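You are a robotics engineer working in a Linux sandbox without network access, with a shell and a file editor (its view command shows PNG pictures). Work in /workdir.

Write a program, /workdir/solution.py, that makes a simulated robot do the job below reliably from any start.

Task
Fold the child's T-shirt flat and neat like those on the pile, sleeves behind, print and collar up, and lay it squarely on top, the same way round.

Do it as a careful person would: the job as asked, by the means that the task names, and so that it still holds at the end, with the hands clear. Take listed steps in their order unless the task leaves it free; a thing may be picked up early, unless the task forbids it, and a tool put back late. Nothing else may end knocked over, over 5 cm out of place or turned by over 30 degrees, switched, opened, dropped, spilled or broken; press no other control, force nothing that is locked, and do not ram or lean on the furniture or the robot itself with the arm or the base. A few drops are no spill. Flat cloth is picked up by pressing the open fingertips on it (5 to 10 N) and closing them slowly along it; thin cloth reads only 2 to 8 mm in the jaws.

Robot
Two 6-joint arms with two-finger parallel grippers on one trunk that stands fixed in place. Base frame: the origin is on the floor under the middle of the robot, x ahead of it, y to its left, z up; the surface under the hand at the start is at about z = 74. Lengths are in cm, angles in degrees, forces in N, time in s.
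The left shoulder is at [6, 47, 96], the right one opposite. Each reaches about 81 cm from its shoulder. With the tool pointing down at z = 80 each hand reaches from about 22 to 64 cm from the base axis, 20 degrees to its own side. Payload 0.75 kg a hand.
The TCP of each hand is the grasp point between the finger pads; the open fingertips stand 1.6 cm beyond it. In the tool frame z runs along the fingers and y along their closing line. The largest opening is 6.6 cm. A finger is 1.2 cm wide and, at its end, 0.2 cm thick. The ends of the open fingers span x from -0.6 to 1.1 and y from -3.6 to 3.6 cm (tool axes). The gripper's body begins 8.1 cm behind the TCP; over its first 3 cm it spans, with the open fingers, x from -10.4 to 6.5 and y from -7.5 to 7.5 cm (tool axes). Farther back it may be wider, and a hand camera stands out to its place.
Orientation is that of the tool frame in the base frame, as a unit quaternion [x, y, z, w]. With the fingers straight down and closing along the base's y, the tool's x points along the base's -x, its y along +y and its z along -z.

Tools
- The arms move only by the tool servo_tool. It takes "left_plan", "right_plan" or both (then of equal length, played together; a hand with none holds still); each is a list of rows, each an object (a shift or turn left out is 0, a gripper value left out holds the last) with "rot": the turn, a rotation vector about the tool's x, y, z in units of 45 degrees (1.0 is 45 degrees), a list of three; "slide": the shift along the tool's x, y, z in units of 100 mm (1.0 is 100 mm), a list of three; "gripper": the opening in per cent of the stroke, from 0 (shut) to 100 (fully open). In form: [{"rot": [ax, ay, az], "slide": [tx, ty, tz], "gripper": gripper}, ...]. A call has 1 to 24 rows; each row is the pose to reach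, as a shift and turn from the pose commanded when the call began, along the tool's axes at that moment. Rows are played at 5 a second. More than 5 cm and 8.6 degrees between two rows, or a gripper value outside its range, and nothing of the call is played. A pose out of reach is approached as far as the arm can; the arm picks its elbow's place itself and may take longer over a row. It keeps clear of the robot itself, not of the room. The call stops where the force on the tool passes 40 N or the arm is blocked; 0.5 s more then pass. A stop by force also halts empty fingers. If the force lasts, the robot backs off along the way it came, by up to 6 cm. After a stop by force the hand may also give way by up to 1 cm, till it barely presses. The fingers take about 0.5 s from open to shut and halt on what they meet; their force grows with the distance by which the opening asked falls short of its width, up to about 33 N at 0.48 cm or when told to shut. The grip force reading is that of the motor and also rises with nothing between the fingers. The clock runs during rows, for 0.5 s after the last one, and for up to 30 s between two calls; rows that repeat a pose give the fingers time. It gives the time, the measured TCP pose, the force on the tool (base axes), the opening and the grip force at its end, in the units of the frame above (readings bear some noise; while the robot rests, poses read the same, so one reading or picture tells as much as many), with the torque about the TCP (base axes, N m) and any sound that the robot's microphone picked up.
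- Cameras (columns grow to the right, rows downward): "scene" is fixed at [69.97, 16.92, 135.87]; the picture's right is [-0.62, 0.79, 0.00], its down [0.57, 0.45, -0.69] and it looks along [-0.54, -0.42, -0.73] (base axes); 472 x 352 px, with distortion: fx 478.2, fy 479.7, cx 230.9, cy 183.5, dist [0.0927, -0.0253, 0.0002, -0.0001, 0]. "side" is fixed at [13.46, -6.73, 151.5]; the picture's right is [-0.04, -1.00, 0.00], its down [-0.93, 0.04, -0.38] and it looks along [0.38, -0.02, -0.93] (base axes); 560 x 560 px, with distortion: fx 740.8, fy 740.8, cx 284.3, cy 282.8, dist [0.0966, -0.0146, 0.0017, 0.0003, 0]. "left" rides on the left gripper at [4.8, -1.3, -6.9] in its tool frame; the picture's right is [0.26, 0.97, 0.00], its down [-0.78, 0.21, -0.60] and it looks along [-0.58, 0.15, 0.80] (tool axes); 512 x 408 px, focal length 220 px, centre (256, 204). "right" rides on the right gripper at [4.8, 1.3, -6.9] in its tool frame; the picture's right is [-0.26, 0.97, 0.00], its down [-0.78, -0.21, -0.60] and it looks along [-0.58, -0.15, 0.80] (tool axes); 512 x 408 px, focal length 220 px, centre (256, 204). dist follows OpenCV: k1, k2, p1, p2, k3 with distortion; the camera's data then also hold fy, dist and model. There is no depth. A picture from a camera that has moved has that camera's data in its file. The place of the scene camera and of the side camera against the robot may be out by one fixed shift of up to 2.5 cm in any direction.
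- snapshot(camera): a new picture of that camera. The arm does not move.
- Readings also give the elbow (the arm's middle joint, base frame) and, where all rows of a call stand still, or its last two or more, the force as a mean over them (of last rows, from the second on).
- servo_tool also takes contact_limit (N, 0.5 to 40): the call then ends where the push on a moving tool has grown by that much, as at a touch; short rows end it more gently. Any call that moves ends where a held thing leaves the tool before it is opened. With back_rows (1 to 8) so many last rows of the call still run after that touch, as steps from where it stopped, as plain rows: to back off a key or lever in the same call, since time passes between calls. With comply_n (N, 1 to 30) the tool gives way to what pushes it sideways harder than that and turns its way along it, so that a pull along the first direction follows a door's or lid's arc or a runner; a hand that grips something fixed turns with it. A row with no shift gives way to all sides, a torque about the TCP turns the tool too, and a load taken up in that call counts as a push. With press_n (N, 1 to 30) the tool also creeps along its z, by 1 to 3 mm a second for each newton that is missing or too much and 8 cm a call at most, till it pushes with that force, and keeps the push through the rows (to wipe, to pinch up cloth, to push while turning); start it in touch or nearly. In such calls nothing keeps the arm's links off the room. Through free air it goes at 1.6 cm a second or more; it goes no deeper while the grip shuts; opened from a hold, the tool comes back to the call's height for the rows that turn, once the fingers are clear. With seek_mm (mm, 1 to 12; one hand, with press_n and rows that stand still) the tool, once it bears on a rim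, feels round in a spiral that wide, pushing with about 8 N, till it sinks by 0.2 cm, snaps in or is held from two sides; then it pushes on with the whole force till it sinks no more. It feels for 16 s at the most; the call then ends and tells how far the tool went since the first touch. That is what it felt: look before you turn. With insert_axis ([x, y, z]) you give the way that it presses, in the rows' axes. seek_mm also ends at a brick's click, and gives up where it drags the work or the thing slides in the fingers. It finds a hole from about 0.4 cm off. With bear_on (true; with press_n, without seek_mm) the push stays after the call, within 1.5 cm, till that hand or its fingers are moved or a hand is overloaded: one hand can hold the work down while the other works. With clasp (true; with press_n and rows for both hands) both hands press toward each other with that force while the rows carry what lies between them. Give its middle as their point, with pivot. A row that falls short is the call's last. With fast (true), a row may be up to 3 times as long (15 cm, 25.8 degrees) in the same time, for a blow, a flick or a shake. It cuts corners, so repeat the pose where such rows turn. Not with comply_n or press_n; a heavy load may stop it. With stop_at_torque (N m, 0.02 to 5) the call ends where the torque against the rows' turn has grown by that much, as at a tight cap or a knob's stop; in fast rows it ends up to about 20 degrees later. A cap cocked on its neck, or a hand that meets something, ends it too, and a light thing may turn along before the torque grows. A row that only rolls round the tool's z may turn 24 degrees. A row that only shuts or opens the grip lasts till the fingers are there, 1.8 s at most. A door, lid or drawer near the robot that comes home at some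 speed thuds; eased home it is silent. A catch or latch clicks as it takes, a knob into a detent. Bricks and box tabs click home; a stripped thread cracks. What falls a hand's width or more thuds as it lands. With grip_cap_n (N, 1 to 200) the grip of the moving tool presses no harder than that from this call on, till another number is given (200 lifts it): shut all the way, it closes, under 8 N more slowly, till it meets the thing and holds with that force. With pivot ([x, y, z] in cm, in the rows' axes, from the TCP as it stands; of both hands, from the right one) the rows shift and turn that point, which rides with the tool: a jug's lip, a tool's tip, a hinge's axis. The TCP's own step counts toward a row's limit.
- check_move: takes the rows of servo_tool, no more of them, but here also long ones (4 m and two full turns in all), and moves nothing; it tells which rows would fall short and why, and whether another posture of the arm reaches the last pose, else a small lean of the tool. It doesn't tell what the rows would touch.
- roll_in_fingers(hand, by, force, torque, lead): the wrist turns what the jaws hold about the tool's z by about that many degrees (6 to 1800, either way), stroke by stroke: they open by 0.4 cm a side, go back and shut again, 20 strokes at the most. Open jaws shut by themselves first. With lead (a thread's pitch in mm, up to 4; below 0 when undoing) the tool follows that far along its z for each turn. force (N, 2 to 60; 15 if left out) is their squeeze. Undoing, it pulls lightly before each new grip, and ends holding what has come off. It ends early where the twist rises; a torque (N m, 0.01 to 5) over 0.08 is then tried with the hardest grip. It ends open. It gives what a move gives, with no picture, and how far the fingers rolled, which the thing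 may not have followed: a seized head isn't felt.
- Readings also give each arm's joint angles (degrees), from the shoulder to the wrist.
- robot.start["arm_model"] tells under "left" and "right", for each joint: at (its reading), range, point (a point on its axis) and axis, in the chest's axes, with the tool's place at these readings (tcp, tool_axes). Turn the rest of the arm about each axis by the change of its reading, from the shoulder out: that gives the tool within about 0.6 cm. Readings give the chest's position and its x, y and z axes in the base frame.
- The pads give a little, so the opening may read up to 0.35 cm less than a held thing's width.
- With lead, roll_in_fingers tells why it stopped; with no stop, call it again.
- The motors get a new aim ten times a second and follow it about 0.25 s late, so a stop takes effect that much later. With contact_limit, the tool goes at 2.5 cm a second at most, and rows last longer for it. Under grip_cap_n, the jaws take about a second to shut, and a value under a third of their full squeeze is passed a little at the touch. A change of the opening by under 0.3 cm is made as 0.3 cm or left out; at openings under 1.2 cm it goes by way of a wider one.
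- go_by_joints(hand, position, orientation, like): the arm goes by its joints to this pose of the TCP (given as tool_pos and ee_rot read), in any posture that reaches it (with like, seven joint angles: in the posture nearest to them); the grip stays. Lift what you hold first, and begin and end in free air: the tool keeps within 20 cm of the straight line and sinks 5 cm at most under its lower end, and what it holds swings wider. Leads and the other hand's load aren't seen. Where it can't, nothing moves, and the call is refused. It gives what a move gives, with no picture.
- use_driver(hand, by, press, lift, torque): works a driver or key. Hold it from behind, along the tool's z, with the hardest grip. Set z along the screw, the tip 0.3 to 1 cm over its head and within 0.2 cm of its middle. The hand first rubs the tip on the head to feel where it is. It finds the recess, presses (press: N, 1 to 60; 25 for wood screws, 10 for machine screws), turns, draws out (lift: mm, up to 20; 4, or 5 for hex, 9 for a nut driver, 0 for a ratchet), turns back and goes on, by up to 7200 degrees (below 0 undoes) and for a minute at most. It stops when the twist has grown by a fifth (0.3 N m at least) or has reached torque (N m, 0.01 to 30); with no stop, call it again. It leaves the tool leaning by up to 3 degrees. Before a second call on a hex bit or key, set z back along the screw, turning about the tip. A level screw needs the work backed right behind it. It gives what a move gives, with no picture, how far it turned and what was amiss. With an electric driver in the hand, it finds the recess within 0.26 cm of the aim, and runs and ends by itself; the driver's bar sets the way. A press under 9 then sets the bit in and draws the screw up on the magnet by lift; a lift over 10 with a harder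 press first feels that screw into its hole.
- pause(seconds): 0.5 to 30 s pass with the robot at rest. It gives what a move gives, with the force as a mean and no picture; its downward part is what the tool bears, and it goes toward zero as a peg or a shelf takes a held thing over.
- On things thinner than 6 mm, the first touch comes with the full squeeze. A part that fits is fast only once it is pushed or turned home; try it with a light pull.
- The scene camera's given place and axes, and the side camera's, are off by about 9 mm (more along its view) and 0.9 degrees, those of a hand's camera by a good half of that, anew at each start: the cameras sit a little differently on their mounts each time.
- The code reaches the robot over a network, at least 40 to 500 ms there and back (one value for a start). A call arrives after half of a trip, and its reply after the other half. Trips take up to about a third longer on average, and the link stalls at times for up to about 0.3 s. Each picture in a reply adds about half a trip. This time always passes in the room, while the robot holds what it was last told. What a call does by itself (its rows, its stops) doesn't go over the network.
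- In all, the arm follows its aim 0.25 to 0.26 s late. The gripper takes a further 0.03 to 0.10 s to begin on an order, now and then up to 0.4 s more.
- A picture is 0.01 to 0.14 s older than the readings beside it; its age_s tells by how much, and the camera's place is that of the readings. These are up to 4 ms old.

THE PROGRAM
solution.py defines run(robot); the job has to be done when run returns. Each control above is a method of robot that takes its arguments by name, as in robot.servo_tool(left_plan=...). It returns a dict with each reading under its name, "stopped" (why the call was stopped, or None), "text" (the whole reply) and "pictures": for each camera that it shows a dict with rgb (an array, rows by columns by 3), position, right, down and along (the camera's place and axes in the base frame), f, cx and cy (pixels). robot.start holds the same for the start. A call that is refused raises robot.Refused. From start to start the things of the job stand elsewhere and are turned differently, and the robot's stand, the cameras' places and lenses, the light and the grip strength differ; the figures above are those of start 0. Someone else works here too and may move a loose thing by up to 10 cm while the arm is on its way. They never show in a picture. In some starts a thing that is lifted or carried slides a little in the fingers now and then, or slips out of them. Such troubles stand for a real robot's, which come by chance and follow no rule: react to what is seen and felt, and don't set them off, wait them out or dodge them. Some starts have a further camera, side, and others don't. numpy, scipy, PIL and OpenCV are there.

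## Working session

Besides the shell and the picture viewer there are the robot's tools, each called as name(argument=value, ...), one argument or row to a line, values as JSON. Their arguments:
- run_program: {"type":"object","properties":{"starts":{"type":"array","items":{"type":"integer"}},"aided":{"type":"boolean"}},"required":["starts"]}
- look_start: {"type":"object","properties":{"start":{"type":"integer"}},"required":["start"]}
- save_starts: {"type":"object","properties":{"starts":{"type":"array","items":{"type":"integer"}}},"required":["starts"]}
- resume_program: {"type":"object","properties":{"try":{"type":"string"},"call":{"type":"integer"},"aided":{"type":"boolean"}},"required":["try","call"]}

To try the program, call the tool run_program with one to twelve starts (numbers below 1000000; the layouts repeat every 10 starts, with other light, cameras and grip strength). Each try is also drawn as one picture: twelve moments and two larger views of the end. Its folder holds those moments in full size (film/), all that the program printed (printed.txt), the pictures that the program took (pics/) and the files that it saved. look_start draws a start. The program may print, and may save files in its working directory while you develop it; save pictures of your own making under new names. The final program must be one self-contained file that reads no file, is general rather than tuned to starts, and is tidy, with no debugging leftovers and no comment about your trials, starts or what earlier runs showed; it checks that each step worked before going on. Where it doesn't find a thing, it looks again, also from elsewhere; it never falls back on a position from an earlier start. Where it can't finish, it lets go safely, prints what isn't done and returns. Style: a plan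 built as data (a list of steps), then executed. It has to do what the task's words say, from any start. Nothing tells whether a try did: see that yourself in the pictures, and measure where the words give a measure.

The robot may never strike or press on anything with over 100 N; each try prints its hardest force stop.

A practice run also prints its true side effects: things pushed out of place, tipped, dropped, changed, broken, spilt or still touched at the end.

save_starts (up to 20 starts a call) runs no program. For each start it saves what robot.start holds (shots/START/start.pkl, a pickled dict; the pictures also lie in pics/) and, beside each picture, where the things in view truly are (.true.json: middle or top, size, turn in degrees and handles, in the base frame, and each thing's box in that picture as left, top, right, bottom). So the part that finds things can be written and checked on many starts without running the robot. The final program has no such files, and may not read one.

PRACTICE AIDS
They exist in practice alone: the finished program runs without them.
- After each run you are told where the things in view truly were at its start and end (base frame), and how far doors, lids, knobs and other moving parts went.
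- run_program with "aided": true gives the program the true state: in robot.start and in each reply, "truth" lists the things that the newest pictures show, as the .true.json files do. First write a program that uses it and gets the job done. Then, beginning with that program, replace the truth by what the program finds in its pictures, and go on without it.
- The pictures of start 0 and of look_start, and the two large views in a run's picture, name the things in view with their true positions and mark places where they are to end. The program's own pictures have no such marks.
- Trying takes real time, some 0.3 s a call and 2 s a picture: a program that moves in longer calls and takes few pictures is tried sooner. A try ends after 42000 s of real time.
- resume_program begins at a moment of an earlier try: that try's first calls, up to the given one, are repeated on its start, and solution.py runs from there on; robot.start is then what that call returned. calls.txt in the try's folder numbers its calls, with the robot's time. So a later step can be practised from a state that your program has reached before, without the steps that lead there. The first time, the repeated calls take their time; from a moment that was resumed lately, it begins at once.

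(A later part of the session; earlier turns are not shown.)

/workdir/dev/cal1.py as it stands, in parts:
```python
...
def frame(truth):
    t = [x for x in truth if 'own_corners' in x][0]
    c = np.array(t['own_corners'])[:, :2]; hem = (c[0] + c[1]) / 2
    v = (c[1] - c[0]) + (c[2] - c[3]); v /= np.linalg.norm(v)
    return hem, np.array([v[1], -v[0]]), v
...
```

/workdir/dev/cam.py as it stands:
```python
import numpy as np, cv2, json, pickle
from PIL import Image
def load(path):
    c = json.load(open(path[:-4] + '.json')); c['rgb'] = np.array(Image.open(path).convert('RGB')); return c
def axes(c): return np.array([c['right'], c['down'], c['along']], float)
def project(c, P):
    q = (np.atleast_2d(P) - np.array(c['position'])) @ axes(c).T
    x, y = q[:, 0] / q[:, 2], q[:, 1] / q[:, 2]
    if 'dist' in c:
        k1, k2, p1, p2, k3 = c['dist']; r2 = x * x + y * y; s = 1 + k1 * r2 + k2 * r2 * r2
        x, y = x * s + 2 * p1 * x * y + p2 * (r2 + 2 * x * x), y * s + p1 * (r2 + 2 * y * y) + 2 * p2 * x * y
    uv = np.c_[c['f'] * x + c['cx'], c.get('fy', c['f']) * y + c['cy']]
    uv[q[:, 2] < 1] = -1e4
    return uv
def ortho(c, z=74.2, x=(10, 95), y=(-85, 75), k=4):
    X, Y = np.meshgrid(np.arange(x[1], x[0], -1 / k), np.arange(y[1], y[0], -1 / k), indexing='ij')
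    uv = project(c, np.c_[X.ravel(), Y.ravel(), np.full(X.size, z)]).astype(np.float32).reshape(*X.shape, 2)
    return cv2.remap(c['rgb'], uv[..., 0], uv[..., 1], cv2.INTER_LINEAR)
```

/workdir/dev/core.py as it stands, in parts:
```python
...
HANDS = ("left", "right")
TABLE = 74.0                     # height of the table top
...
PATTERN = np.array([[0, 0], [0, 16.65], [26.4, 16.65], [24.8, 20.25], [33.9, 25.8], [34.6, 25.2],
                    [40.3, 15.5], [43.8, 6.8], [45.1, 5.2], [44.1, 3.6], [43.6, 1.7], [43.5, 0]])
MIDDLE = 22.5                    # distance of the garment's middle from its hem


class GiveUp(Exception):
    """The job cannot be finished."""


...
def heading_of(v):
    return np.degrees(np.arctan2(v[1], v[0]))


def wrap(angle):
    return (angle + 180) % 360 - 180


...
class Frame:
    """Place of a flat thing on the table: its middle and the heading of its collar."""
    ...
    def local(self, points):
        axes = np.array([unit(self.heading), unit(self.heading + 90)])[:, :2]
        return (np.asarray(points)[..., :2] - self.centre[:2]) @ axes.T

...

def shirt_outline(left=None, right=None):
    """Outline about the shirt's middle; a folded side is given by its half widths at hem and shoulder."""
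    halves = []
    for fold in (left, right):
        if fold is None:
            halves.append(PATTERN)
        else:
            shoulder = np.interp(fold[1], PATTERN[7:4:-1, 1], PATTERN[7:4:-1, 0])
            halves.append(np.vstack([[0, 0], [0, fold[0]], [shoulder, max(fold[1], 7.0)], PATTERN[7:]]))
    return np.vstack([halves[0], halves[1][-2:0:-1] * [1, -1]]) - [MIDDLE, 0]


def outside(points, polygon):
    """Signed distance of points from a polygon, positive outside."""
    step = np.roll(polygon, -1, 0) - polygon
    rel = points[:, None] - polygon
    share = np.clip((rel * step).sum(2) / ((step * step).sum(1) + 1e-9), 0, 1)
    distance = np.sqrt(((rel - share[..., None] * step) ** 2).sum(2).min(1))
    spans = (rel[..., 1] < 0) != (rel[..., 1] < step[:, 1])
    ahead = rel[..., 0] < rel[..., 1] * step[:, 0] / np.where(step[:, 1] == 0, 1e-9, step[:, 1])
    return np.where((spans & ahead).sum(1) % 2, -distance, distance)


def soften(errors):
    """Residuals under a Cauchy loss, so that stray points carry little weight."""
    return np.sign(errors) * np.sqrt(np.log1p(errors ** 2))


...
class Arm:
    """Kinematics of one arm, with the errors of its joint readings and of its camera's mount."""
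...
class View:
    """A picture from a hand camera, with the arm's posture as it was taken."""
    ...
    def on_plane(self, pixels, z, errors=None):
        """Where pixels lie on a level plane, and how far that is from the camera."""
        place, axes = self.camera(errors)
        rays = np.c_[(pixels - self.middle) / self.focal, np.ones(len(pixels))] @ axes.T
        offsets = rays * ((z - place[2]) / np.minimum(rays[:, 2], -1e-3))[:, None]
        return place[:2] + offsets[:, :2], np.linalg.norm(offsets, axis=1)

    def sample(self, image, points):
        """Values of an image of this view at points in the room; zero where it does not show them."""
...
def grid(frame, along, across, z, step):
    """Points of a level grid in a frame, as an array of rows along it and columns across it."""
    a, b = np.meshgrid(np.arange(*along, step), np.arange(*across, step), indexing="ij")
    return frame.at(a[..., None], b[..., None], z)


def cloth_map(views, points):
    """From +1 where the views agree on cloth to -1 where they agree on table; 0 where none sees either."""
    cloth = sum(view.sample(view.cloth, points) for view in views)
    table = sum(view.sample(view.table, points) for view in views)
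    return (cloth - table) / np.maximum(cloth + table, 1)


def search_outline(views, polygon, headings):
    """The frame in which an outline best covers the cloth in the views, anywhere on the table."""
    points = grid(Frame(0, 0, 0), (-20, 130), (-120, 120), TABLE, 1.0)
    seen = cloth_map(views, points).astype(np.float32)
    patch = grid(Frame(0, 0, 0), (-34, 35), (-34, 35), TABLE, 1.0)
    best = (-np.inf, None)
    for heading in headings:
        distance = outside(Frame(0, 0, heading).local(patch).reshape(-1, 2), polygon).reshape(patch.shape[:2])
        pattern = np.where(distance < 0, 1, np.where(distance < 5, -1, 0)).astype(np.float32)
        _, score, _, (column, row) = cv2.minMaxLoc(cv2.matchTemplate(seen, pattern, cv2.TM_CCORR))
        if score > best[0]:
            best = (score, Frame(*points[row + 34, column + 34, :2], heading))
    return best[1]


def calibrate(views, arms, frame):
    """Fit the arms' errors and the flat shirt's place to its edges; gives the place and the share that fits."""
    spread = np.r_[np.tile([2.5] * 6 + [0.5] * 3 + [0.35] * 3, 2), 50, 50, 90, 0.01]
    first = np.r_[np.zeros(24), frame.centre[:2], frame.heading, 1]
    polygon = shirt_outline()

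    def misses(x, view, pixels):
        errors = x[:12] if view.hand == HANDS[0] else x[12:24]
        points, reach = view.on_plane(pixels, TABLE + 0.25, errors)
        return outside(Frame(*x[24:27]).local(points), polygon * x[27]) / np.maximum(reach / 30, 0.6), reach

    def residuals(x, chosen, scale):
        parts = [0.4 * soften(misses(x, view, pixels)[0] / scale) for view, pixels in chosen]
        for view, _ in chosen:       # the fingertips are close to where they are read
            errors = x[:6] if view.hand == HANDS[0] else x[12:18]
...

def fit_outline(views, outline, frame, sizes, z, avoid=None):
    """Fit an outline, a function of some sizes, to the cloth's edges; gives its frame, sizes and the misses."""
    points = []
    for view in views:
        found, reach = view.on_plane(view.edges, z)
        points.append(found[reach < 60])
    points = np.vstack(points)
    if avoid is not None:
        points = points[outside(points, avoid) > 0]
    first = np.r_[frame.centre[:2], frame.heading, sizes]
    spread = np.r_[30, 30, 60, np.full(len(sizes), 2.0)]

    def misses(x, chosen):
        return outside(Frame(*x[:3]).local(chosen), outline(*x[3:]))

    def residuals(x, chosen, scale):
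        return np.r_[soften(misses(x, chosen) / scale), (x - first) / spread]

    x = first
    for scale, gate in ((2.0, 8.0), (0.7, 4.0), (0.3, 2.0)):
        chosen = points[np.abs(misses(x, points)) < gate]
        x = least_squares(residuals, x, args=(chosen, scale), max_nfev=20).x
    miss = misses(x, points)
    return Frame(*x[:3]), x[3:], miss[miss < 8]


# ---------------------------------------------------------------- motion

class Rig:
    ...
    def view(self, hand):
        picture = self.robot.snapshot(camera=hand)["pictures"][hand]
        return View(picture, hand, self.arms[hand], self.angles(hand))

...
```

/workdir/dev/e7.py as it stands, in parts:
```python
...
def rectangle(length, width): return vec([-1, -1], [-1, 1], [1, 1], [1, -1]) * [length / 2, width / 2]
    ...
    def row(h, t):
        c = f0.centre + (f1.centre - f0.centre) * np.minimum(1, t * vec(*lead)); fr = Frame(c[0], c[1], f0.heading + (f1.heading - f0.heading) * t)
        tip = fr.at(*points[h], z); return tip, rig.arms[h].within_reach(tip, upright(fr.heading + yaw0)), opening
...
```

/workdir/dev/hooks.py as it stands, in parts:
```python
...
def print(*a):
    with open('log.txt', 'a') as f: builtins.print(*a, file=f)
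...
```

```bash
cd /workdir; cut -c1-260 runs/007_start10/log.txt; for k in 11 12 13 14 15 16 17 18 19; do echo == $k; grep -E "CAL|^\[\(" runs/007_start$k/log.txt | cut -c1-420; done
```

```text
[1] survey t=1.2 real=3 | l p=[ 39.4 16.2 102.9] e=[ 0. 0.2 -0.6] re=[0.2 0.5 0.3] F=[11.7, -10.8, 2.8] w=6.6 g=0.0 | r p=[ 39.3 -20.1 103.4] e=[-0.1 -0.1 -0.1] re=[-0.1 0.1 0.2] F=[-10.1, -7.8, -6.9] w=6.6 g=0.0
coarse (45.0, -3.0) heading 0.0
[4] survey t=4.9 real=8 | l p=[52.9 16.1 88.4] e=[-0.5 0.1 0.1] re=[-0.3 0.5 0.2] F=[-12.4, 8.0, -0.5] w=6.6 g=0.1 | r p=[ 31.3 -17.4 87.9] e=[0.2 0.1 0.4] re=[ 0.3 -0.5 0.2] F=[2.4, 1.1, 5.9] w=6.6 g=0.0
[7] survey t=8.7 real=8 | l p=[52.3 13.3 92.4] e=[-0.1 0.1 -1.5] re=[ 0.6 1.6 -0.2] F=[6.8, -5.1, -3.7] w=6.6 g=0.1 | r p=[ 53.7 -21. 85.5] e=[-0. -0. -0.1] re=[-0.2 0.4 -0.1] F=[-16.4, -8.3, -0.1] w=6.6 g=0.2
[10] survey t=12.0 real=8 | l p=[31. 13.1 85. ] e=[ 0. 0.2 -0.5] re=[ 0.6 0.3 -0.3] F=[7.7, -10.1, -2.2] w=6.6 g=0.1 | r p=[ 51.8 -20.5 92.5] e=[ 0.1 -0.1 -1.3] re=[-0.6 1.2 -0.4] F=[9.5, 5.7, -3.0] w=6.6 g=0.1
CAL (41.7, -1.1) heading 2.9 [0.99 1.   1.   0.93 1.   1.   1.   1.   1.   0.99] [-1.28  0.42 -1.45  2.45  4.45  2.67  0.18  0.06 -0.06 -0.19 -0.25  0.02] [ 0.91 -1.62  1.93 -0.3  -2.75 -1.32 -0.06 -0.77 -0.08  0.2   0.21 -0.16] TRUE corners [[20.0, -18.2], [1
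[13] pile t=20.9 real=23 | r p=[ 41.8 -45.5 92.9] e=[-0. 0.3 -0.6] re=[ 0.5 0.9 -0.1] F=[12.8, 0.2, 1.1] w=6.6 g=0.0
[15] pile t=23.8 real=6 | r p=[ 40.6 -45.7 98.6] e=[-0.2 0.2 -0.9] re=[0.4 1.3 0.1] F=[1.1, 0.0, -6.9] w=6.6 g=0.0
[17] pile t=26.3 real=6 | r p=[ 41.9 -45.8 93.8] e=[0. 0.2 0.3] re=[ 0.7 -0.3 0.3] F=[-1.1, -0.5, 4.3] w=6.6 g=0.1
[([41.9, -45.9, 77.1], -74.0, 0), ([42.8, -44.7, 75.0], -77.0, 0)]
[19] push t=31.8 real=12 | r p=[ 45.3 -58.9 84.7] e=[-0.3 0.5 -0.2] re=[ 0.8 0.5 -0.1] F=[-10.3, 3.4, 1.2] w=6.6 g=0.1
[20] push t=33.2 real=4 | r p=[ 46.1 -59.2 77.2] e=[0.4 0.2 0.3] re=[ 0.5 -0.4 -0.2] F=[2.7, -0.8, 4.7] w=6.6 g=0.1
[21] push t=34.2 real=2 | r p=[ 45.6 -59.1 75.2] e=[-0. 0.2 0. ] re=[ 0.5 -0.4 0. ] F=[3.2, -1.0, 5.2] w=6.6 g=0.2
[22] push t=35.9 real=5 | r p=[ 43. -51.9 74.5] e=[-0.1 -1.2 -0.4] re=[ 0.5 -0.2 -0.6] F=[10.1, -5.7, -1.2] w=6.6 g=0.1
[([42.1, -42.3, 75.0], -76.0, 0), ([40.9, -42.0, 77.1], -74.0, 0)]
[24] push t=37.9 real=23 | r p=[ 40.8 -42.7 74.5] e=[ 0.1 -0.7 -0.4] re=[ 0.3 0.1 -1.2] F=[10.2, -3.8, 0.4] w=6.6 g=0.1
[([39.9, -32.9, 75.0], -75.0, 0), ([38.7, -32.5, 77.1], -74.0, 0)]
[26] push t=39.4 real=14 | r p=[ 40.9 -43.7 85.7] e=[-0.3 0.3 -1.2] re=[ 0.3 1.2 -0.1] F=[-0.2, 0.1, -6.6] w=6.6 g=0.0
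[27] push t=41.5 real=5 | r p=[ 37.6 -33.3 94.8] e=[-0.4 -0.2 -0.7] re=[-0.3 1.3 0.4] F=[1.5, 0.3, -7.2] w=6.6 g=0.0
[([38.5, -32.0, 77.1], -74.0, 0), ([39.7, -32.5, 75.0], -75.0, 0)]
[29] push t=43.9 real=6 | r p=[ 34.2 -19.8 84.8] e=[-0.1 -0.3 -0.1] re=[-0.3 0.2 -0.3] F=[-6.2, -4.7, 2.6] w=6.6 g=0.1
[30] push t=45.4 real=4 | r p=[ 34.6 -19.3 77.2] e=[0.4 0.1 0.3] re=[ 0.3 -0.6 -0.2] F=[1.3, 1.6, 4.5] w=6.6 g=0.0
[31] push t=46.4 real=3 | r p=[ 34.2 -19.4 75.3] e=[0. 0.1 0.1] re=[ 0.3 -0.6 0.2] F=[1.6, 0.5, 4.1] w=6.6 g=0.0
[32] push t=49.1 real=23 | r p=[ 38.6 -35.6 74.5] e=[-0.6 1.2 -0.4] re=[0.4 0.2 1.9] F=[6.3, 5.5, 1.1] w=6.6 g=0.0
[([43.1, -44.8, 75.0], -77.0, 0), ([42.0, -45.9, 77.1], -77.0, 0)]
[34] push t=50.5 real=6 | r p=[ 38.3 -35.1 86.4] e=[-0.3 -0.3 -0.5] re=[ 0. 1. -0.1] F=[0.6, -0.2, -6.1] w=6.6 g=0.1
[35] push t=54.2 real=8 | r p=[ 41.3 -45.9 94.7] e=[-0.2 0. -0.8] re=[0.5 1.3 0.4] F=[0.1, 0.8, -6.2] w=6.6 g=0.1
[([42.0, -46.5, 77.1], -77.0, 0), ([43.1, -45.4, 75.0], -77.0, 0)]
== 11
CAL (41.2, 14.8) heading 1.3 [1.   1.   1.   1.   1.   1.   1.   1.   1.   0.96] [-0.01 -0.29 -0.12 -0.47  1.78 -2.14  0.04 -0.4   0.11 -0.15 -0.09  0.01] [ 0.61 -0.79  1.43 -0.72 -1.57  0.76  0.09  0.12 -0.01  0.42  0.36 -0.05] TRUE corners [[19.4, -2.3], [18.9, 31.0], [53.3, 40.1], [54.2, -10.3]] neck [62.6, 15.0, 74.2] top 74.9 open 1.0
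[([45.2, -32.6, 77.1], -118.0, 0), ([46.1, -32.3, 75.0], -121.0, 0)]
[([47.3, -28.9, 77.1], -117.0, 0), ([48.0, -29.0, 75.0], -118.0, 0)]
[([51.8, -21.3, 77.1], -117.0, 0), ([52.4, -21.4, 75.0], -118.0, 0)]
[([51.8, -21.3, 77.1], -117.0, 0), ([52.4, -21.4, 75.0], -118.0, 0)]
[([45.8, -33.1, 75.0], -122.0, 0), ([45.1, -33.0, 77.1], -123.0, 0)]
[([44.9, -33.3, 77.1], -124.0, 0), ([45.7, -33.4, 75.0], -122.0, 0)]
== 12
CAL (47.7, 10.5) heading 3.0 [1.   1.   1.   1.   1.   1.   1.   1.   1.   0.97] [ 0.03  0.11  0.36  1.02 -1.56 -3.92 -0.05 -0.44  0.07 -0.29  0.57  0.11] [ 0.57  0.07 -0.4  -2.29  1.32  1.83 -0.18 -0.32  0.1   0.22 -0.07 -0.13] TRUE corners [[26.3, -7.4], [24.3, 25.8], [58.4, 36.4], [61.3, -14.0]] neck [68.7, 11.7, 74.2] top 74.8 open 1.0
[([43.3, -32.3, 77.1], -106.0, 0), ([44.3, -32.2, 75.0], -109.0, 0)]
[([45.3, -28.7, 75.0], -108.0, 0), ([44.7, -27.4, 77.1], -105.0, 0)]
[([47.7, -20.9, 75.0], -105.0, 0), ([47.2, -19.3, 77.1], -104.0, 0)]
[([47.2, -19.3, 77.1], -104.0, 0), ([47.7, -20.9, 75.0], -106.0, 0)]
[([43.7, -32.5, 75.0], -109.0, 0), ([42.4, -32.3, 77.1], -109.0, 0)]
[([42.2, -32.6, 77.1], -109.0, 0), ([43.5, -32.8, 75.0], -109.0, 0)]
== 13
CAL (44.1, 9.4) heading 6.4 [1.   1.   1.   1.   1.   1.   1.   0.99 1.   0.99] [ 2.42  0.32  0.15 -6.4  -0.84 -0.19  0.2  -0.53  0.06 -0.8  -0.12  0.16] [ 0.16 -0.4   0.36  0.05  0.35  2.17 -0.45  0.04  0.09  0.46  0.14 -0.29] TRUE corners [[24.0, -10.0], [20.2, 23.1], [53.7, 35.5], [59.3, -14.6]] neck [65.3, 11.4, 74.2] top 74.8 open 1.0
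[([41.5, -40.5, 77.1], -104.0, 0), ([42.5, -40.6, 75.0], -107.0, 0)]
[([42.6, -36.2, 77.1], -103.0, 0), ([43.6, -37.0, 75.0], -103.0, 0)]
[([45.0, -27.7, 77.1], -103.0, 0), ([45.9, -28.5, 75.0], -104.0, 0)]
[([45.0, -27.7, 77.1], -103.0, 0), ([45.9, -28.5, 75.0], -104.0, 0)]
[([41.3, -40.7, 77.1], -108.0, 0), ([42.1, -41.3, 75.0], -108.0, 0)]
[([41.2, -40.8, 77.1], -108.0, 0), ([42.0, -41.5, 75.0], -108.0, 0)]
== 14
CAL (46.3, 14.0) heading 10.5 [1.   1.   1.   1.   1.   1.   1.   1.   1.   0.97] [ 1.41  0.32 -0.05 -3.1  -1.25 -2.81  0.02 -0.28  0.1  -0.2   0.13  0.24] [ 0.29  0.06 -0.05 -0.75  0.54 -0.61 -0.28  0.16 -0.02  0.03 -0.03  0.41] TRUE corners [[27.6, -6.6], [21.3, 26.1], [53.7, 41.1], [63.2, -8.5]] neck [67.1, 18.0, 74.2] top 74.8 open 1.0
[([48.2, -34.6, 77.1], -62.0, 0), ([48.8, -34.2, 75.0], -65.0, 0)]
[([46.9, -30.9, 75.0], -62.0, 0), ([45.6, -30.1, 77.1], -60.0, 0)]
[([42.3, -23.0, 75.0], -61.0, 0), ([41.1, -22.2, 77.1], -59.0, 0)]
[([41.0, -22.2, 77.1], -59.0, 0), ([42.3, -23.0, 75.0], -61.0, 0)]
[([47.1, -35.8, 77.1], -65.0, 0)]
[([47.1, -35.9, 77.1], -65.0, 0), ([48.2, -35.3, 75.0], -64.0, 0)]
== 15
CAL (43.1, -12.1) heading 4.8 [1. 1. 1. 1. 1. 1. 1. 1. 1. 1.] [ 0.21 -0.8   1.24 -1.03 -0.62 -0.53  0.28 -0.41 -0.03  0.04  0.29 -0.4 ] [-0.21 -0.51  0.99  1.18 -1.63  1.5  -0.36 -0.08  0.04  0.21  0.2   0.06] TRUE corners [[22.1, -30.6], [19.4, 2.5], [53.2, 13.9], [57.3, -36.4]] neck [64.0, -10.5, 74.2] top 74.8 open 1.0
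[([51.1, -56.3, 77.1], -106.0, 0), ([52.1, -56.2, 75.0], -108.0, 0)]
[([52.0, -53.0, 77.1], -105.0, 0), ([52.7, -53.6, 75.0], -106.0, 0)]
[([55.0, -44.3, 75.0], -105.0, 0), ([54.3, -43.6, 77.1], -104.0, 0)]
[([54.3, -43.5, 77.1], -104.0, 0), ([55.0, -44.2, 75.0], -105.0, 0)]
[([50.5, -55.8, 77.1], -106.0, 0), ([51.1, -56.7, 75.0], -106.0, 0)]
[([50.4, -56.4, 77.1], -107.0, 0), ([51.0, -57.0, 75.0], -106.0, 0)]
== 16
CAL (45.3, -8.2) heading 2.0 [1.   1.   1.   1.   1.   1.   1.   1.   1.   0.94] [ 0.7  -0.38  0.85 -1.12 -1.78 -1.84 -0.04 -0.65  0.07 -0.53  0.18  0.38] [ 0.08 -0.48  0.88  0.18 -1.37  0.81  0.23 -0.2   0.09 -0.26 -0.43 -0.08] TRUE corners [[23.5, -25.7], [22.3, 7.6], [56.6, 17.5], [58.4, -33.0]] neck [66.3, -7.4, 74.2] top 74.8 open 1.0
[([38.8, -52.4, 77.1], -70.0, 0), ([39.6, -51.4, 75.0], -73.0, 0)]
[([38.0, -47.7, 75.0], -71.0, 0), ([36.6, -47.3, 77.1], -68.0, 0)]
[([35.0, -39.9, 75.0], -69.0, 0), ([33.7, -39.1, 77.1], -67.0, 0)]
[([33.7, -39.1, 77.1], -67.0, 0), ([35.0, -39.8, 75.0], -69.0, 0)]
[([39.3, -52.7, 75.0], -73.0, 0), ([37.9, -53.7, 77.1], -74.0, 0)]
[([37.9, -53.7, 77.1], -74.0, 0), ([39.3, -52.7, 75.0], -73.0, 0)]
== 17
CAL (42.1, -4.3) heading 3.9 [1.   1.   1.   1.   1.   1.   1.   1.   1.   0.95] [ 0.57 -0.66  0.48 -1.87  0.15  2.44  0.22  0.11 -0.12  0.48 -0.02 -0.3 ] [ 0.09 -0.63  0.86  0.84 -1.69  2.56 -0.21 -0.57  0.08 -0.21  0.06  0.25] TRUE corners [[20.8, -22.5], [18.6, 10.7], [52.6, 21.6], [55.9, -28.8]] neck [63.0, -3.0, 74.2] top 74.8 open 1.0
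[([43.7, -50.4, 77.1], -65.0, 0), ([44.4, -49.8, 75.0], -68.0, 0)]
[([42.2, -47.2, 77.1], -62.0, 0), ([43.2, -47.3, 75.0], -65.0, 0)]
[([39.4, -38.4, 75.0], -64.0, 0), ([38.4, -38.2, 77.1], -62.0, 0)]
[([38.3, -38.1, 77.1], -62.0, 0), ([39.3, -38.3, 75.0], -64.0, 0)]
[([43.5, -50.5, 77.1], -67.0, 0), ([44.7, -50.6, 75.0], -68.0, 0)]
[([43.6, -50.6, 77.1], -67.0, 0), ([44.7, -50.6, 75.0], -68.0, 0)]
== 18
CAL (48.0, 9.7) heading -14.0 [1.   0.88 0.91 0.78 0.99 1.   1.   0.81 1.   0.97] [ 0.97 -0.07  0.27 -1.9  -1.2  -5.3  -0.25 -0.63  0.17 -0.6   0.38  0.17] [-0.24 -0.63  0.61  0.99 -0.27 -3.32 -0.35 -0.17 -0.18  0.27  0.35 -0.12] TRUE corners [[22.2, -1.1], [30.2, 31.2], [65.9, 31.2], [53.8, -17.8]] neck [68.4, 4.6, 74.2] top 74.9 open 1.0
[([42.3, -28.4, 77.1], -91.0, 0), ([43.3, -28.3, 75.0], -94.0, 0)]
[([43.3, -24.3, 75.0], -92.0, 0), ([42.5, -23.3, 77.1], -90.0, 0)]
[([43.7, -16.4, 75.0], -90.0, 0), ([42.9, -15.4, 77.1], -89.0, 0)]
[([42.7, -15.1, 77.1], -91.0, 0), ([43.5, -16.3, 75.0], -92.0, 0)]
[([42.2, -28.8, 77.1], -94.0, 0), ([43.0, -29.5, 75.0], -94.0, 0)]
[([42.2, -28.9, 77.1], -94.0, 0), ([43.0, -29.5, 75.0], -94.0, 0)]
== 19
CAL (42.2, 3.8) heading 0.6 [1.   0.96 1.   0.95 1.   1.   1.   1.   1.   0.98] [ 1.13 -0.12  0.41 -2.56 -0.78 -1.43  0.12  0.08  0.05  0.25 -0.05  0.26] [-0.86 -0.74  1.13  2.98  0.09  4.4  -0.69 -0.08  0.11 -0.27  0.32  0.31] TRUE corners [[20.5, -13.4], [19.9, 19.9], [54.3, 29.1], [55.2, -21.4]] neck [63.6, 4.0, 74.2] top 74.8 open 1.0
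[([39.6, -35.3, 77.1], -72.0, 0), ([40.6, -34.2, 75.0], -75.0, 0)]
[([39.3, -31.4, 75.0], -71.0, 0), ([38.3, -31.7, 77.1], -69.0, 0)]
[([36.3, -22.7, 75.0], -71.0, 0), ([35.3, -23.0, 77.1], -70.0, 0)]
[([35.2, -22.9, 77.1], -70.0, 0), ([36.3, -22.7, 75.0], -71.0, 0)]
[([38.3, -35.8, 77.1], -78.0, 0), ([39.5, -35.4, 75.0], -79.0, 0)]
[([38.4, -36.0, 77.1], -78.0, 0), ([39.5, -35.5, 75.0], -79.0, 0)]
```

View /workdir/runs/007_start12/film.png

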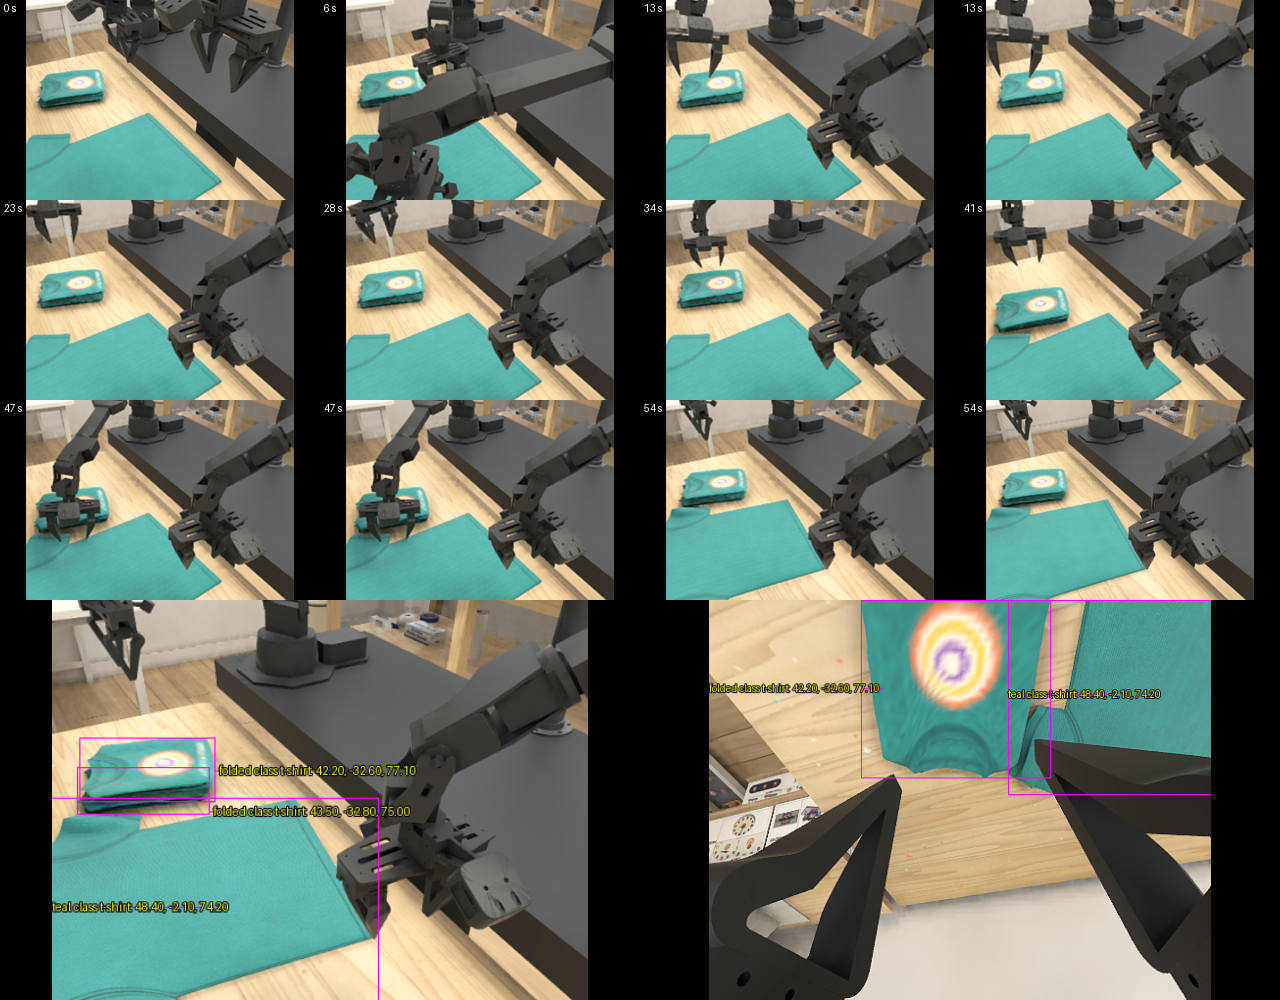

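```bash
cd /workdir/dev; cat > p1.py <<'E'
import pickle, sys
from core import *
def load(run):
    D = pickle.load(open(f'/workdir/runs/{run}/data.pkl', 'rb')); arms = {h: Arm(D['start'], h) for h in HANDS}
    for h in HANDS: arms[h].errors = D['errors'][h]
    return D, arms
def mkview(v, arms): return View(v['pic'], v['hand'], arms[v['hand']], v['q'])
def true_pile(v):
    t = max([t for t in v['truth'] if 'yaw' in t], key=lambda t: t['centre'][2]); return Frame(*t['centre'][:2], t['yaw'] + 90)
def ortho(view, fr, z, al=(-17, 17), ac=(-15, 15), step=0.1):
    return view.sample(view.rgb, grid(fr, al, ac, z, step))[::-1, ::-1].astype(np.uint8).copy()
if __name__ == '__main__':
    rows = []
    for k in (10, 11, 15, 18):
        D, arms = load(f'007_start{k}'); vs = [v for v in D['views'] if v['tag'] == 'pile']; row = [cv2.resize(vs[1]['pic']['rgb'], (427, 340))]
        for v in vs:
            im = ortho(mkview(v, arms), true_pile(v), 78.2); cv2.rectangle(im, (150 - 94, 170 - 114), (150 + 94, 170 + 114), (255, 0, 0), 1); row.append(im)
        rows.append(np.hstack(row))
    cv2.imwrite('/workdir/v/a.png', np.vstack(rows)[..., ::-1])
E
python3 p1.py
```

```text
(no output)
```

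View /workdir/v/a.png

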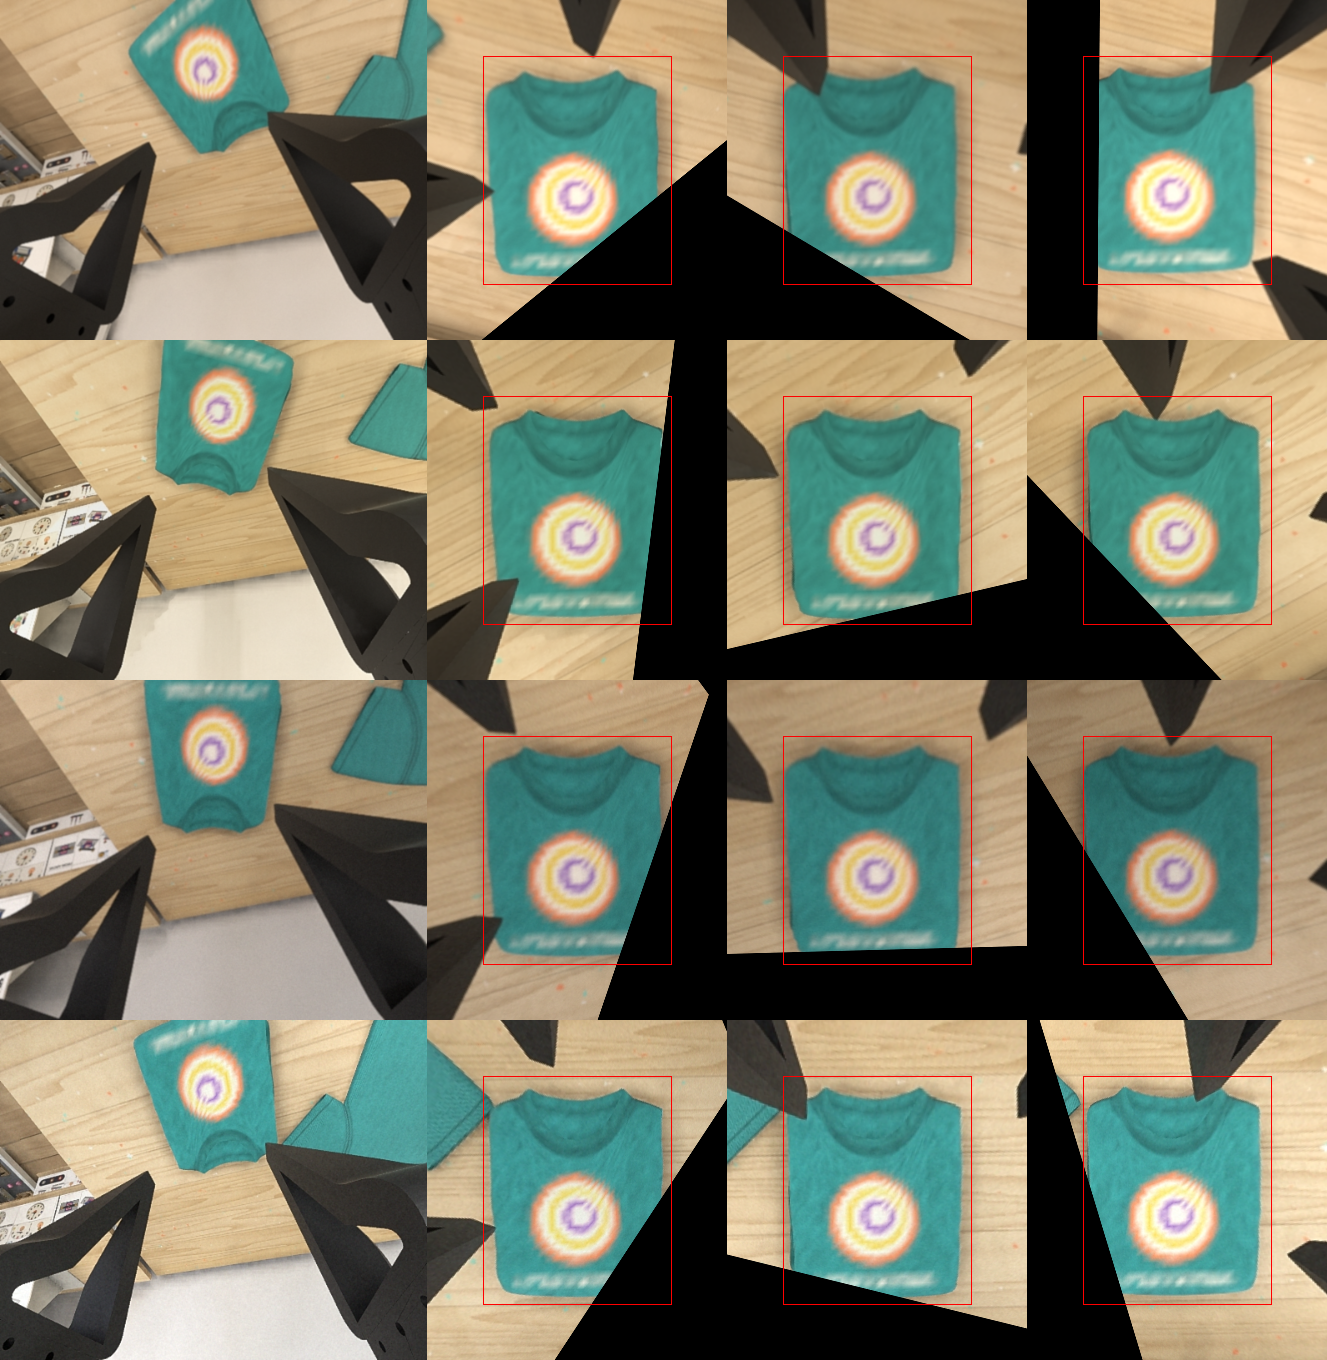

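```bash
cd /workdir/dev; cat > p2.py <<'E'
from p1 import *
from scipy.optimize import least_squares
# measure the outline and the print of the top shirt in its true frame, at several plane heights
P = {z: [] for z in (76, 76.5, 77, 77.5)}; C = {z: [] for z in P}
for k in range(10, 20):
    D, arms = load(f'007_start{k}')
    for v in [v for v in D['views'] if v['tag'] == 'pile']:
        V = mkview(v, arms); fr = true_pile(v)
        holes = ndimage.binary_fill_holes(V.cloth) & ~V.cloth; lab, n = ndimage.label(holes)
        for z in P:
            p = fr.local(V.on_plane(V.edges, z)[0]); P[z].append(p[(np.abs(p) < [13, 11]).all(1)])
            if n:
                big = lab == 1 + np.argmax(ndimage.sum(holes, lab, range(1, n + 1)))
                if big.sum() > 1500:
                    c = cv2.findContours(big.astype(np.uint8), cv2.RETR_EXTERNAL, cv2.CHAIN_APPROX_NONE)[0][0][:, 0].astype(float); p = fr.local(V.on_plane(c, z)[0])
                    C[z].append(least_squares(lambda x: np.linalg.norm(p - x[:2], axis=1) - x[2], [-3, 0, 4.5]).x)
im = np.full((600, 2000, 3), 255, np.uint8)
for i, z in enumerate(P):
    for a, b in np.vstack(P[z]): cv2.circle(im, (int(250 + 500 * i - b * 20), int(300 - a * 20)), 0, (0, 0, 0))
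    cv2.rectangle(im, (250 + 500 * i - 189, 300 - 229), (250 + 500 * i + 189, 300 + 229), (0, 0, 255))
    print(z, len(C[z]), np.mean(C[z], 0).round(2), np.std(C[z], 0).round(2))
    p = np.vstack(P[z]); print('  sides', [(a, np.median(p[(abs(p[:, 0] - a) < 1) & (p[:, 1] > 5), 1]).round(2), np.median(p[(abs(p[:, 0] - a) < 1) & (p[:, 1] < -5), 1]).round(2)) for a in (-8, -4, 0, 4, 7)], 'ends', np.median(p[(abs(p[:, 1]) < 5) & (p[:, 0] < -8), 0]).round(2), np.median(p[(abs(p[:, 1]) < 1.5) & (p[:, 0] > 8), 0]).round(2))
cv2.imwrite('/workdir/v/a.png', im)
E
python3 p2.py | sed 's/np.float64//g'
```

```text
76 26 [-3.01  0.3   5.07] [0.21 0.26 0.05]
  sides [(-8, (9.15), (-8.92)), (-4, (9.28), (-9.04)), (0, (9.5), (-9.06)), (4, (9.57), (-9.07)), (7, (9.69), (-9.07))] ends -11.37 10.11
76.5 26 [-3.01  0.32  4.98] [0.18 0.2  0.04]
  sides [(-8, (8.93), (-8.7)), (-4, (9.12), (-8.84)), (0, (9.38), (-8.93)), (4, (9.43), (-8.93)), (7, (9.54), (-8.86))] ends -11.18 9.88
77 26 [-3.    0.33  4.89] [0.16 0.17 0.04]
  sides [(-8, (8.76), (-8.53)), (-4, (8.92), (-8.67)), (0, (9.2), (-8.72)), (4, (9.26), (-8.75)), (7, (9.36), (-8.7))] ends -11.01 9.63
77.5 26 [-3.    0.35  4.8 ] [0.15 0.16 0.04]
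  sides [(-8, (8.55), (-8.34)), (-4, (8.71), (-8.47)), (0, (9.06), (-8.52)), (4, (9.06), (-8.57)), (7, (9.17), (-8.51))] ends -10.84 9.4
```

View /workdir/v/a.png

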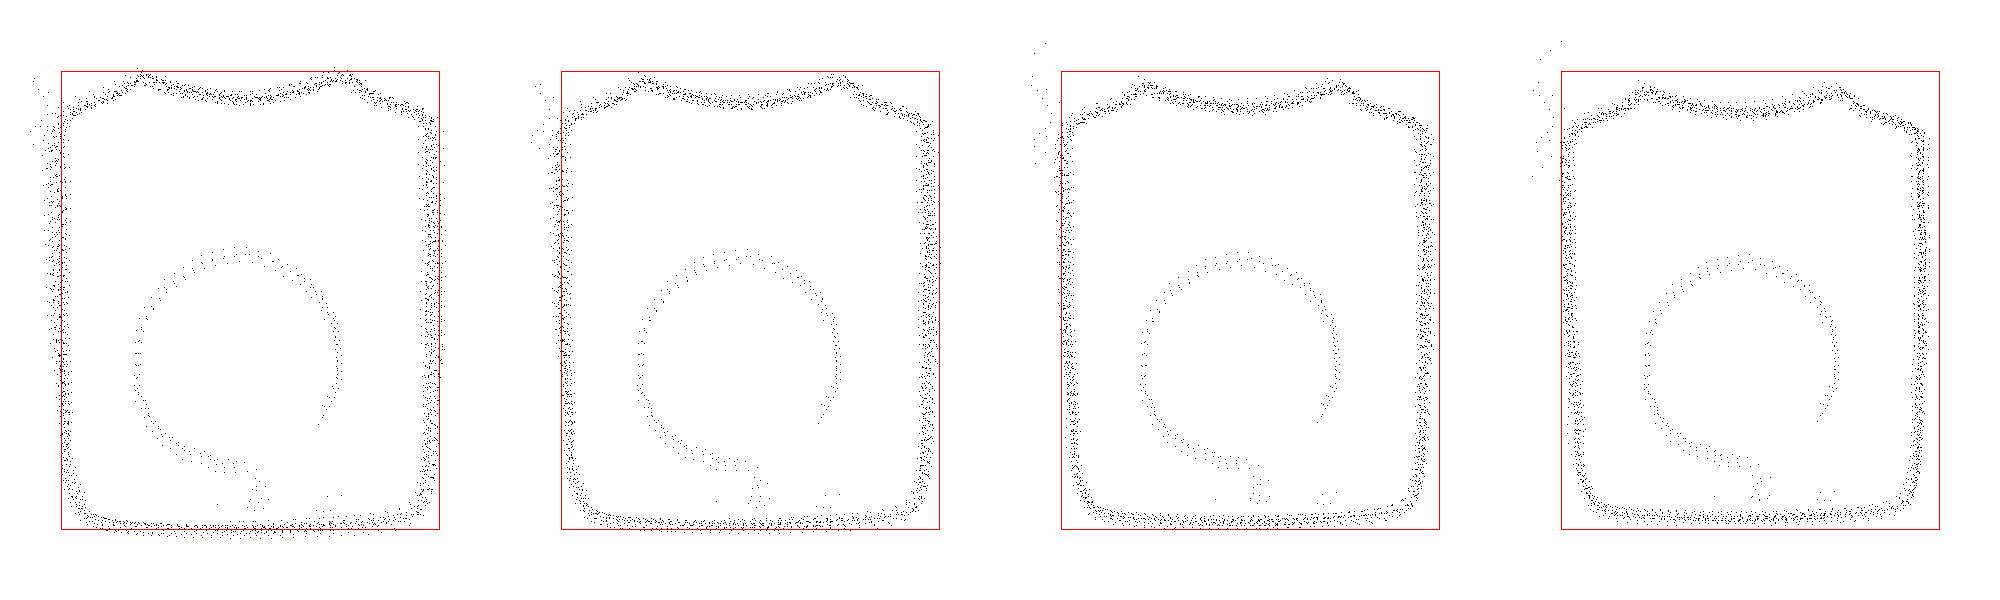

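```bash
cd /workdir/dev; python3 - <<'E'
s=open('core.py').read()
s=s.replace('''MIDDLE = 22.5                    # distance of the garment's middle from its hem
''','''MIDDLE = 22.5                    # distance of the garment's middle from its hem
FOLDED = (22.4, 18.2)            # length and width of a folded shirt
PRINT = (14.2, 5.0)              # distance of the round print's middle from the collar's tips, and its radius
PILE_TOP = TABLE + 4.2           # height of the pile's top
PILE_RIM = TABLE + 2.5           # height of the outline that the pile shows from above
''')
old=s[s.index('def shirt_outline'):s.index('def outside')]
s=s.replace(old,'')
s=s.replace('''def soften(errors):''','''def shirt_shape(points, *folds):
    """Signed distance from the spread shirt; a folded side, left first, is given by its half widths at hem and shoulder."""
    halves = [PATTERN, PATTERN]
    for side, (hem, shoulder) in enumerate(np.reshape(folds, (-1, 2))):
        top = np.interp(shoulder, PATTERN[7:4:-1, 1], PATTERN[7:4:-1, 0])
        halves[side] = np.vstack([[0, 0], [0, hem], [top, max(shoulder, 7.0)], PATTERN[7:]])
    return outside(points + [MIDDLE, 0], np.vstack([halves[0], halves[1][-2:0:-1] * [1, -1]]))


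def packet_shape(points, length=FOLDED[0], width=FOLDED[1]):
    """Signed distance from a folded shirt."""
    top = np.vstack([[42.7, width / 2], PATTERN[7:]]) + [length / 2 - PATTERN[:, 0].max(), 0]
    half = np.vstack([[-length / 2, 0], [-length / 2, width / 2], top])
    return outside(points, np.vstack([half, half[-2:0:-1] * [1, -1]]))


def printed_shape(points, length=FOLDED[0], width=FOLDED[1]):
    """Signed distance from the teal part of a folded shirt that lies print up."""
    from_print = np.linalg.norm(points - [length / 2 - PRINT[0], 0], axis=1)
    return np.maximum(packet_shape(points, length, width), PRINT[1] - from_print)


def soften(errors):''')
s=s.replace("cv2.RETR_EXTERNAL","cv2.RETR_LIST")
old=s[s.index('def search_outline'):s.index('def calibrate')]
s=s.replace(old,'''def search_shape(views, shape, headings, z, ignore=None):
    """The frame in which a shape best covers the cloth in the views, anywhere on the table, and how well (up to 1)."""
    points = grid(Frame(0, 0, 0), (-20, 130), (-120, 120), z, 1.0)
    seen = cloth_map(views, points).astype(np.float32)
    if ignore is not None:
        seen[ignore(points.reshape(-1, 3)).reshape(seen.shape)] = 0
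    patch = grid(Frame(0, 0, 0), (-34, 35), (-34, 35), z, 1.0)
    best = (None, -np.inf)
    for heading in headings:
        distance = shape(Frame(0, 0, heading).local(patch).reshape(-1, 2)).reshape(patch.shape[:2])
        pattern = np.where(distance < 0, 1, np.where(distance < 5, -1, 0)).astype(np.float32)
        scores = cv2.matchTemplate(seen, pattern / np.abs(pattern).sum(), cv2.TM_CCORR)
        _, score, _, (column, row) = cv2.minMaxLoc(scores)
        if score > best[1]:
            best = (Frame(*points[row + 34, column + 34, :2], heading), score)
    return best


''')
s=s.replace('''    polygon = shirt_outline()

''','\n').replace("outside(Frame(*x[24:27]).local(points), polygon * x[27])","shirt_shape(Frame(*x[24:27]).local(points) / x[27])")
old=s[s.index('def fit_outline'):s.index('# ---------------------------------------------------------------- motion')]
s=s.replace(old,'''def fit_shape(views, shape, frame, sizes, z, ignore=None):
    """Fit a shape, a function of some sizes, to the cloth's edges; gives its frame, the sizes and the misses."""
    points = []
    for view in views:
        found, reach = view.on_plane(view.edges, z)
        points.append(found[reach < 60])
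    points = np.vstack(points)
    if ignore is not None:
        points = points[~ignore(points)]
    first = np.r_[frame.centre[:2], frame.heading, sizes]
    spread = np.r_[30, 30, 60, np.full(len(sizes), 2.0)]

    def misses(x, chosen):
        return shape(Frame(*x[:3]).local(chosen), *x[3:])

    def residuals(x, chosen, scale):
        return np.r_[soften(misses(x, chosen) / scale), (x - first) / spread]

    x = first
    for scale, gate in ((2.0, 6.0), (0.7, 3.0), (0.3, 2.0)):
        chosen = points[np.abs(misses(x, points)) < gate]
        x = least_squares(residuals, x, args=(chosen, scale), max_nfev=20).x
    miss = misses(x, points)
    return Frame(*x[:3]), x[3:], miss[miss < 8]


''')
open('core.py','w').write(s)
E
cat > p3.py <<'E'
from p1 import *
import time
from cal1 import frame as tframe
for k in range(10, 20):
    D, arms = load(f'007_start{k}'); sv = [mkview(v, arms) for v in D['views'] if v['tag'] == 'survey']
    hem, u, _ = tframe(D['start']['truth']); T = Frame(*(hem + 22.5 * u), heading_of(u))
    vs = [v for v in D['views'] if v['tag'] == 'pile']; tp = true_pile(vs[0]); t = time.time()
    ign = lambda p: shirt_shape(T.local(p)) < 2
    c0, s0 = search_shape(sv, printed_shape, range(0, 360, 10), PILE_RIM, ign)
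    c, s = search_shape(sv + [mkview(vs[1], arms)], printed_shape, range(0, 360, 10), PILE_RIM, ign); out = []
    for v in vs:
        f, _, m = fit_shape([mkview(v, arms)], printed_shape, c, (), PILE_RIM, ign); out.append((*tp.local(f.centre).round(1), round(wrap(f.heading - tp.heading), 1), np.mean(abs(m) < .6).round(2)))
    print(k, tp, '|', c0, round(s0, 2), '|', c, round(s, 2), np.array(out).tolist(), round(time.time() - t, 1))
E
python3 p3.py
```

```text
10 (41.9, -45.9) heading 16.0 | (43.0, -47.0) heading 20.0 0.66 | (43.0, -46.0) heading 20.0 0.76 [[0.0, 0.6, 0.5, 0.9], [0.2, 0.5, 0.7, 0.95], [0.1, 0.5, 0.6, 0.95]] 0.8
11 (45.2, -32.6) heading -28.0 | (45.0, -33.0) heading 330.0 0.78 | (45.0, -32.0) heading 330.0 0.84 [[-0.2, 0.4, 0.8, 0.93], [0.0, 0.3, -0.3, 0.92], [-0.0, 0.0, 0.4, 0.93]] 0.6
12 (43.3, -32.3) heading -16.0 | (43.0, -33.0) heading 340.0 0.84 | (43.0, -33.0) heading 340.0 0.86 [[-0.1, 0.2, -0.8, 0.93], [0.1, 0.0, -0.7, 0.96], [0.1, -0.2, -0.5, 0.95]] 0.7
13 (41.5, -40.5) heading -14.0 | (41.0, -41.0) heading 340.0 0.77 | (41.0, -41.0) heading 340.0 0.83 [[-0.2, 0.4, -0.3, 0.97], [0.0, 0.2, -0.3, 0.96], [-0.1, 0.0, 0.2, 0.99]] 0.6
14 (48.2, -34.6) heading 28.0 | (48.0, -35.0) heading 30.0 0.78 | (48.0, -35.0) heading 30.0 0.82 [[0.0, 0.3, 0.3, 0.98], [-0.0, 0.2, -0.1, 0.96], [-0.2, 0.0, -0.7, 0.97]] 0.7
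15 (51.1, -56.3) heading -16.0 | (50.0, -55.0) heading 80.0 0.68 | (51.0, -56.0) heading 350.0 0.79 [[0.1, 0.7, 0.2, 0.99], [0.3, 0.4, 0.4, 0.97], [0.2, 0.2, 0.7, 1.0]] 0.6
16 (38.8, -52.4) heading 20.0 | (39.0, -53.0) heading 20.0 0.76 | (39.0, -52.0) heading 20.0 0.82 [[0.1, 0.5, -0.1, 0.97], [0.2, 0.2, -0.3, 0.99], [0.1, 0.1, -0.6, 0.99]] 0.7
17 (43.7, -50.4) heading 25.0 | (42.0, -50.0) heading 100.0 0.66 | (44.0, -50.0) heading 30.0 0.79 [[0.4, 0.5, 0.2, 0.98], [0.4, 0.4, 0.0, 0.99], [0.3, 0.3, -0.5, 0.97]] 0.7
18 (42.3, -28.4) heading -1.0 | (43.0, -28.0) heading 0.0 0.8 | (43.0, -28.0) heading 0.0 0.81 [[-0.0, 0.4, -0.1, 0.95], [0.2, 0.1, 0.1, 0.99], [0.0, -0.0, -0.3, 0.99]] 0.7
19 (39.6, -35.3) heading 18.0 | (39.0, -35.0) heading 20.0 0.78 | (39.0, -35.0) heading 20.0 0.86 [[-0.3, 0.5, 0.0, 0.89], [-0.2, 0.4, -0.3, 0.97], [-0.3, 0.3, -0.8, 0.99]] 0.7
```

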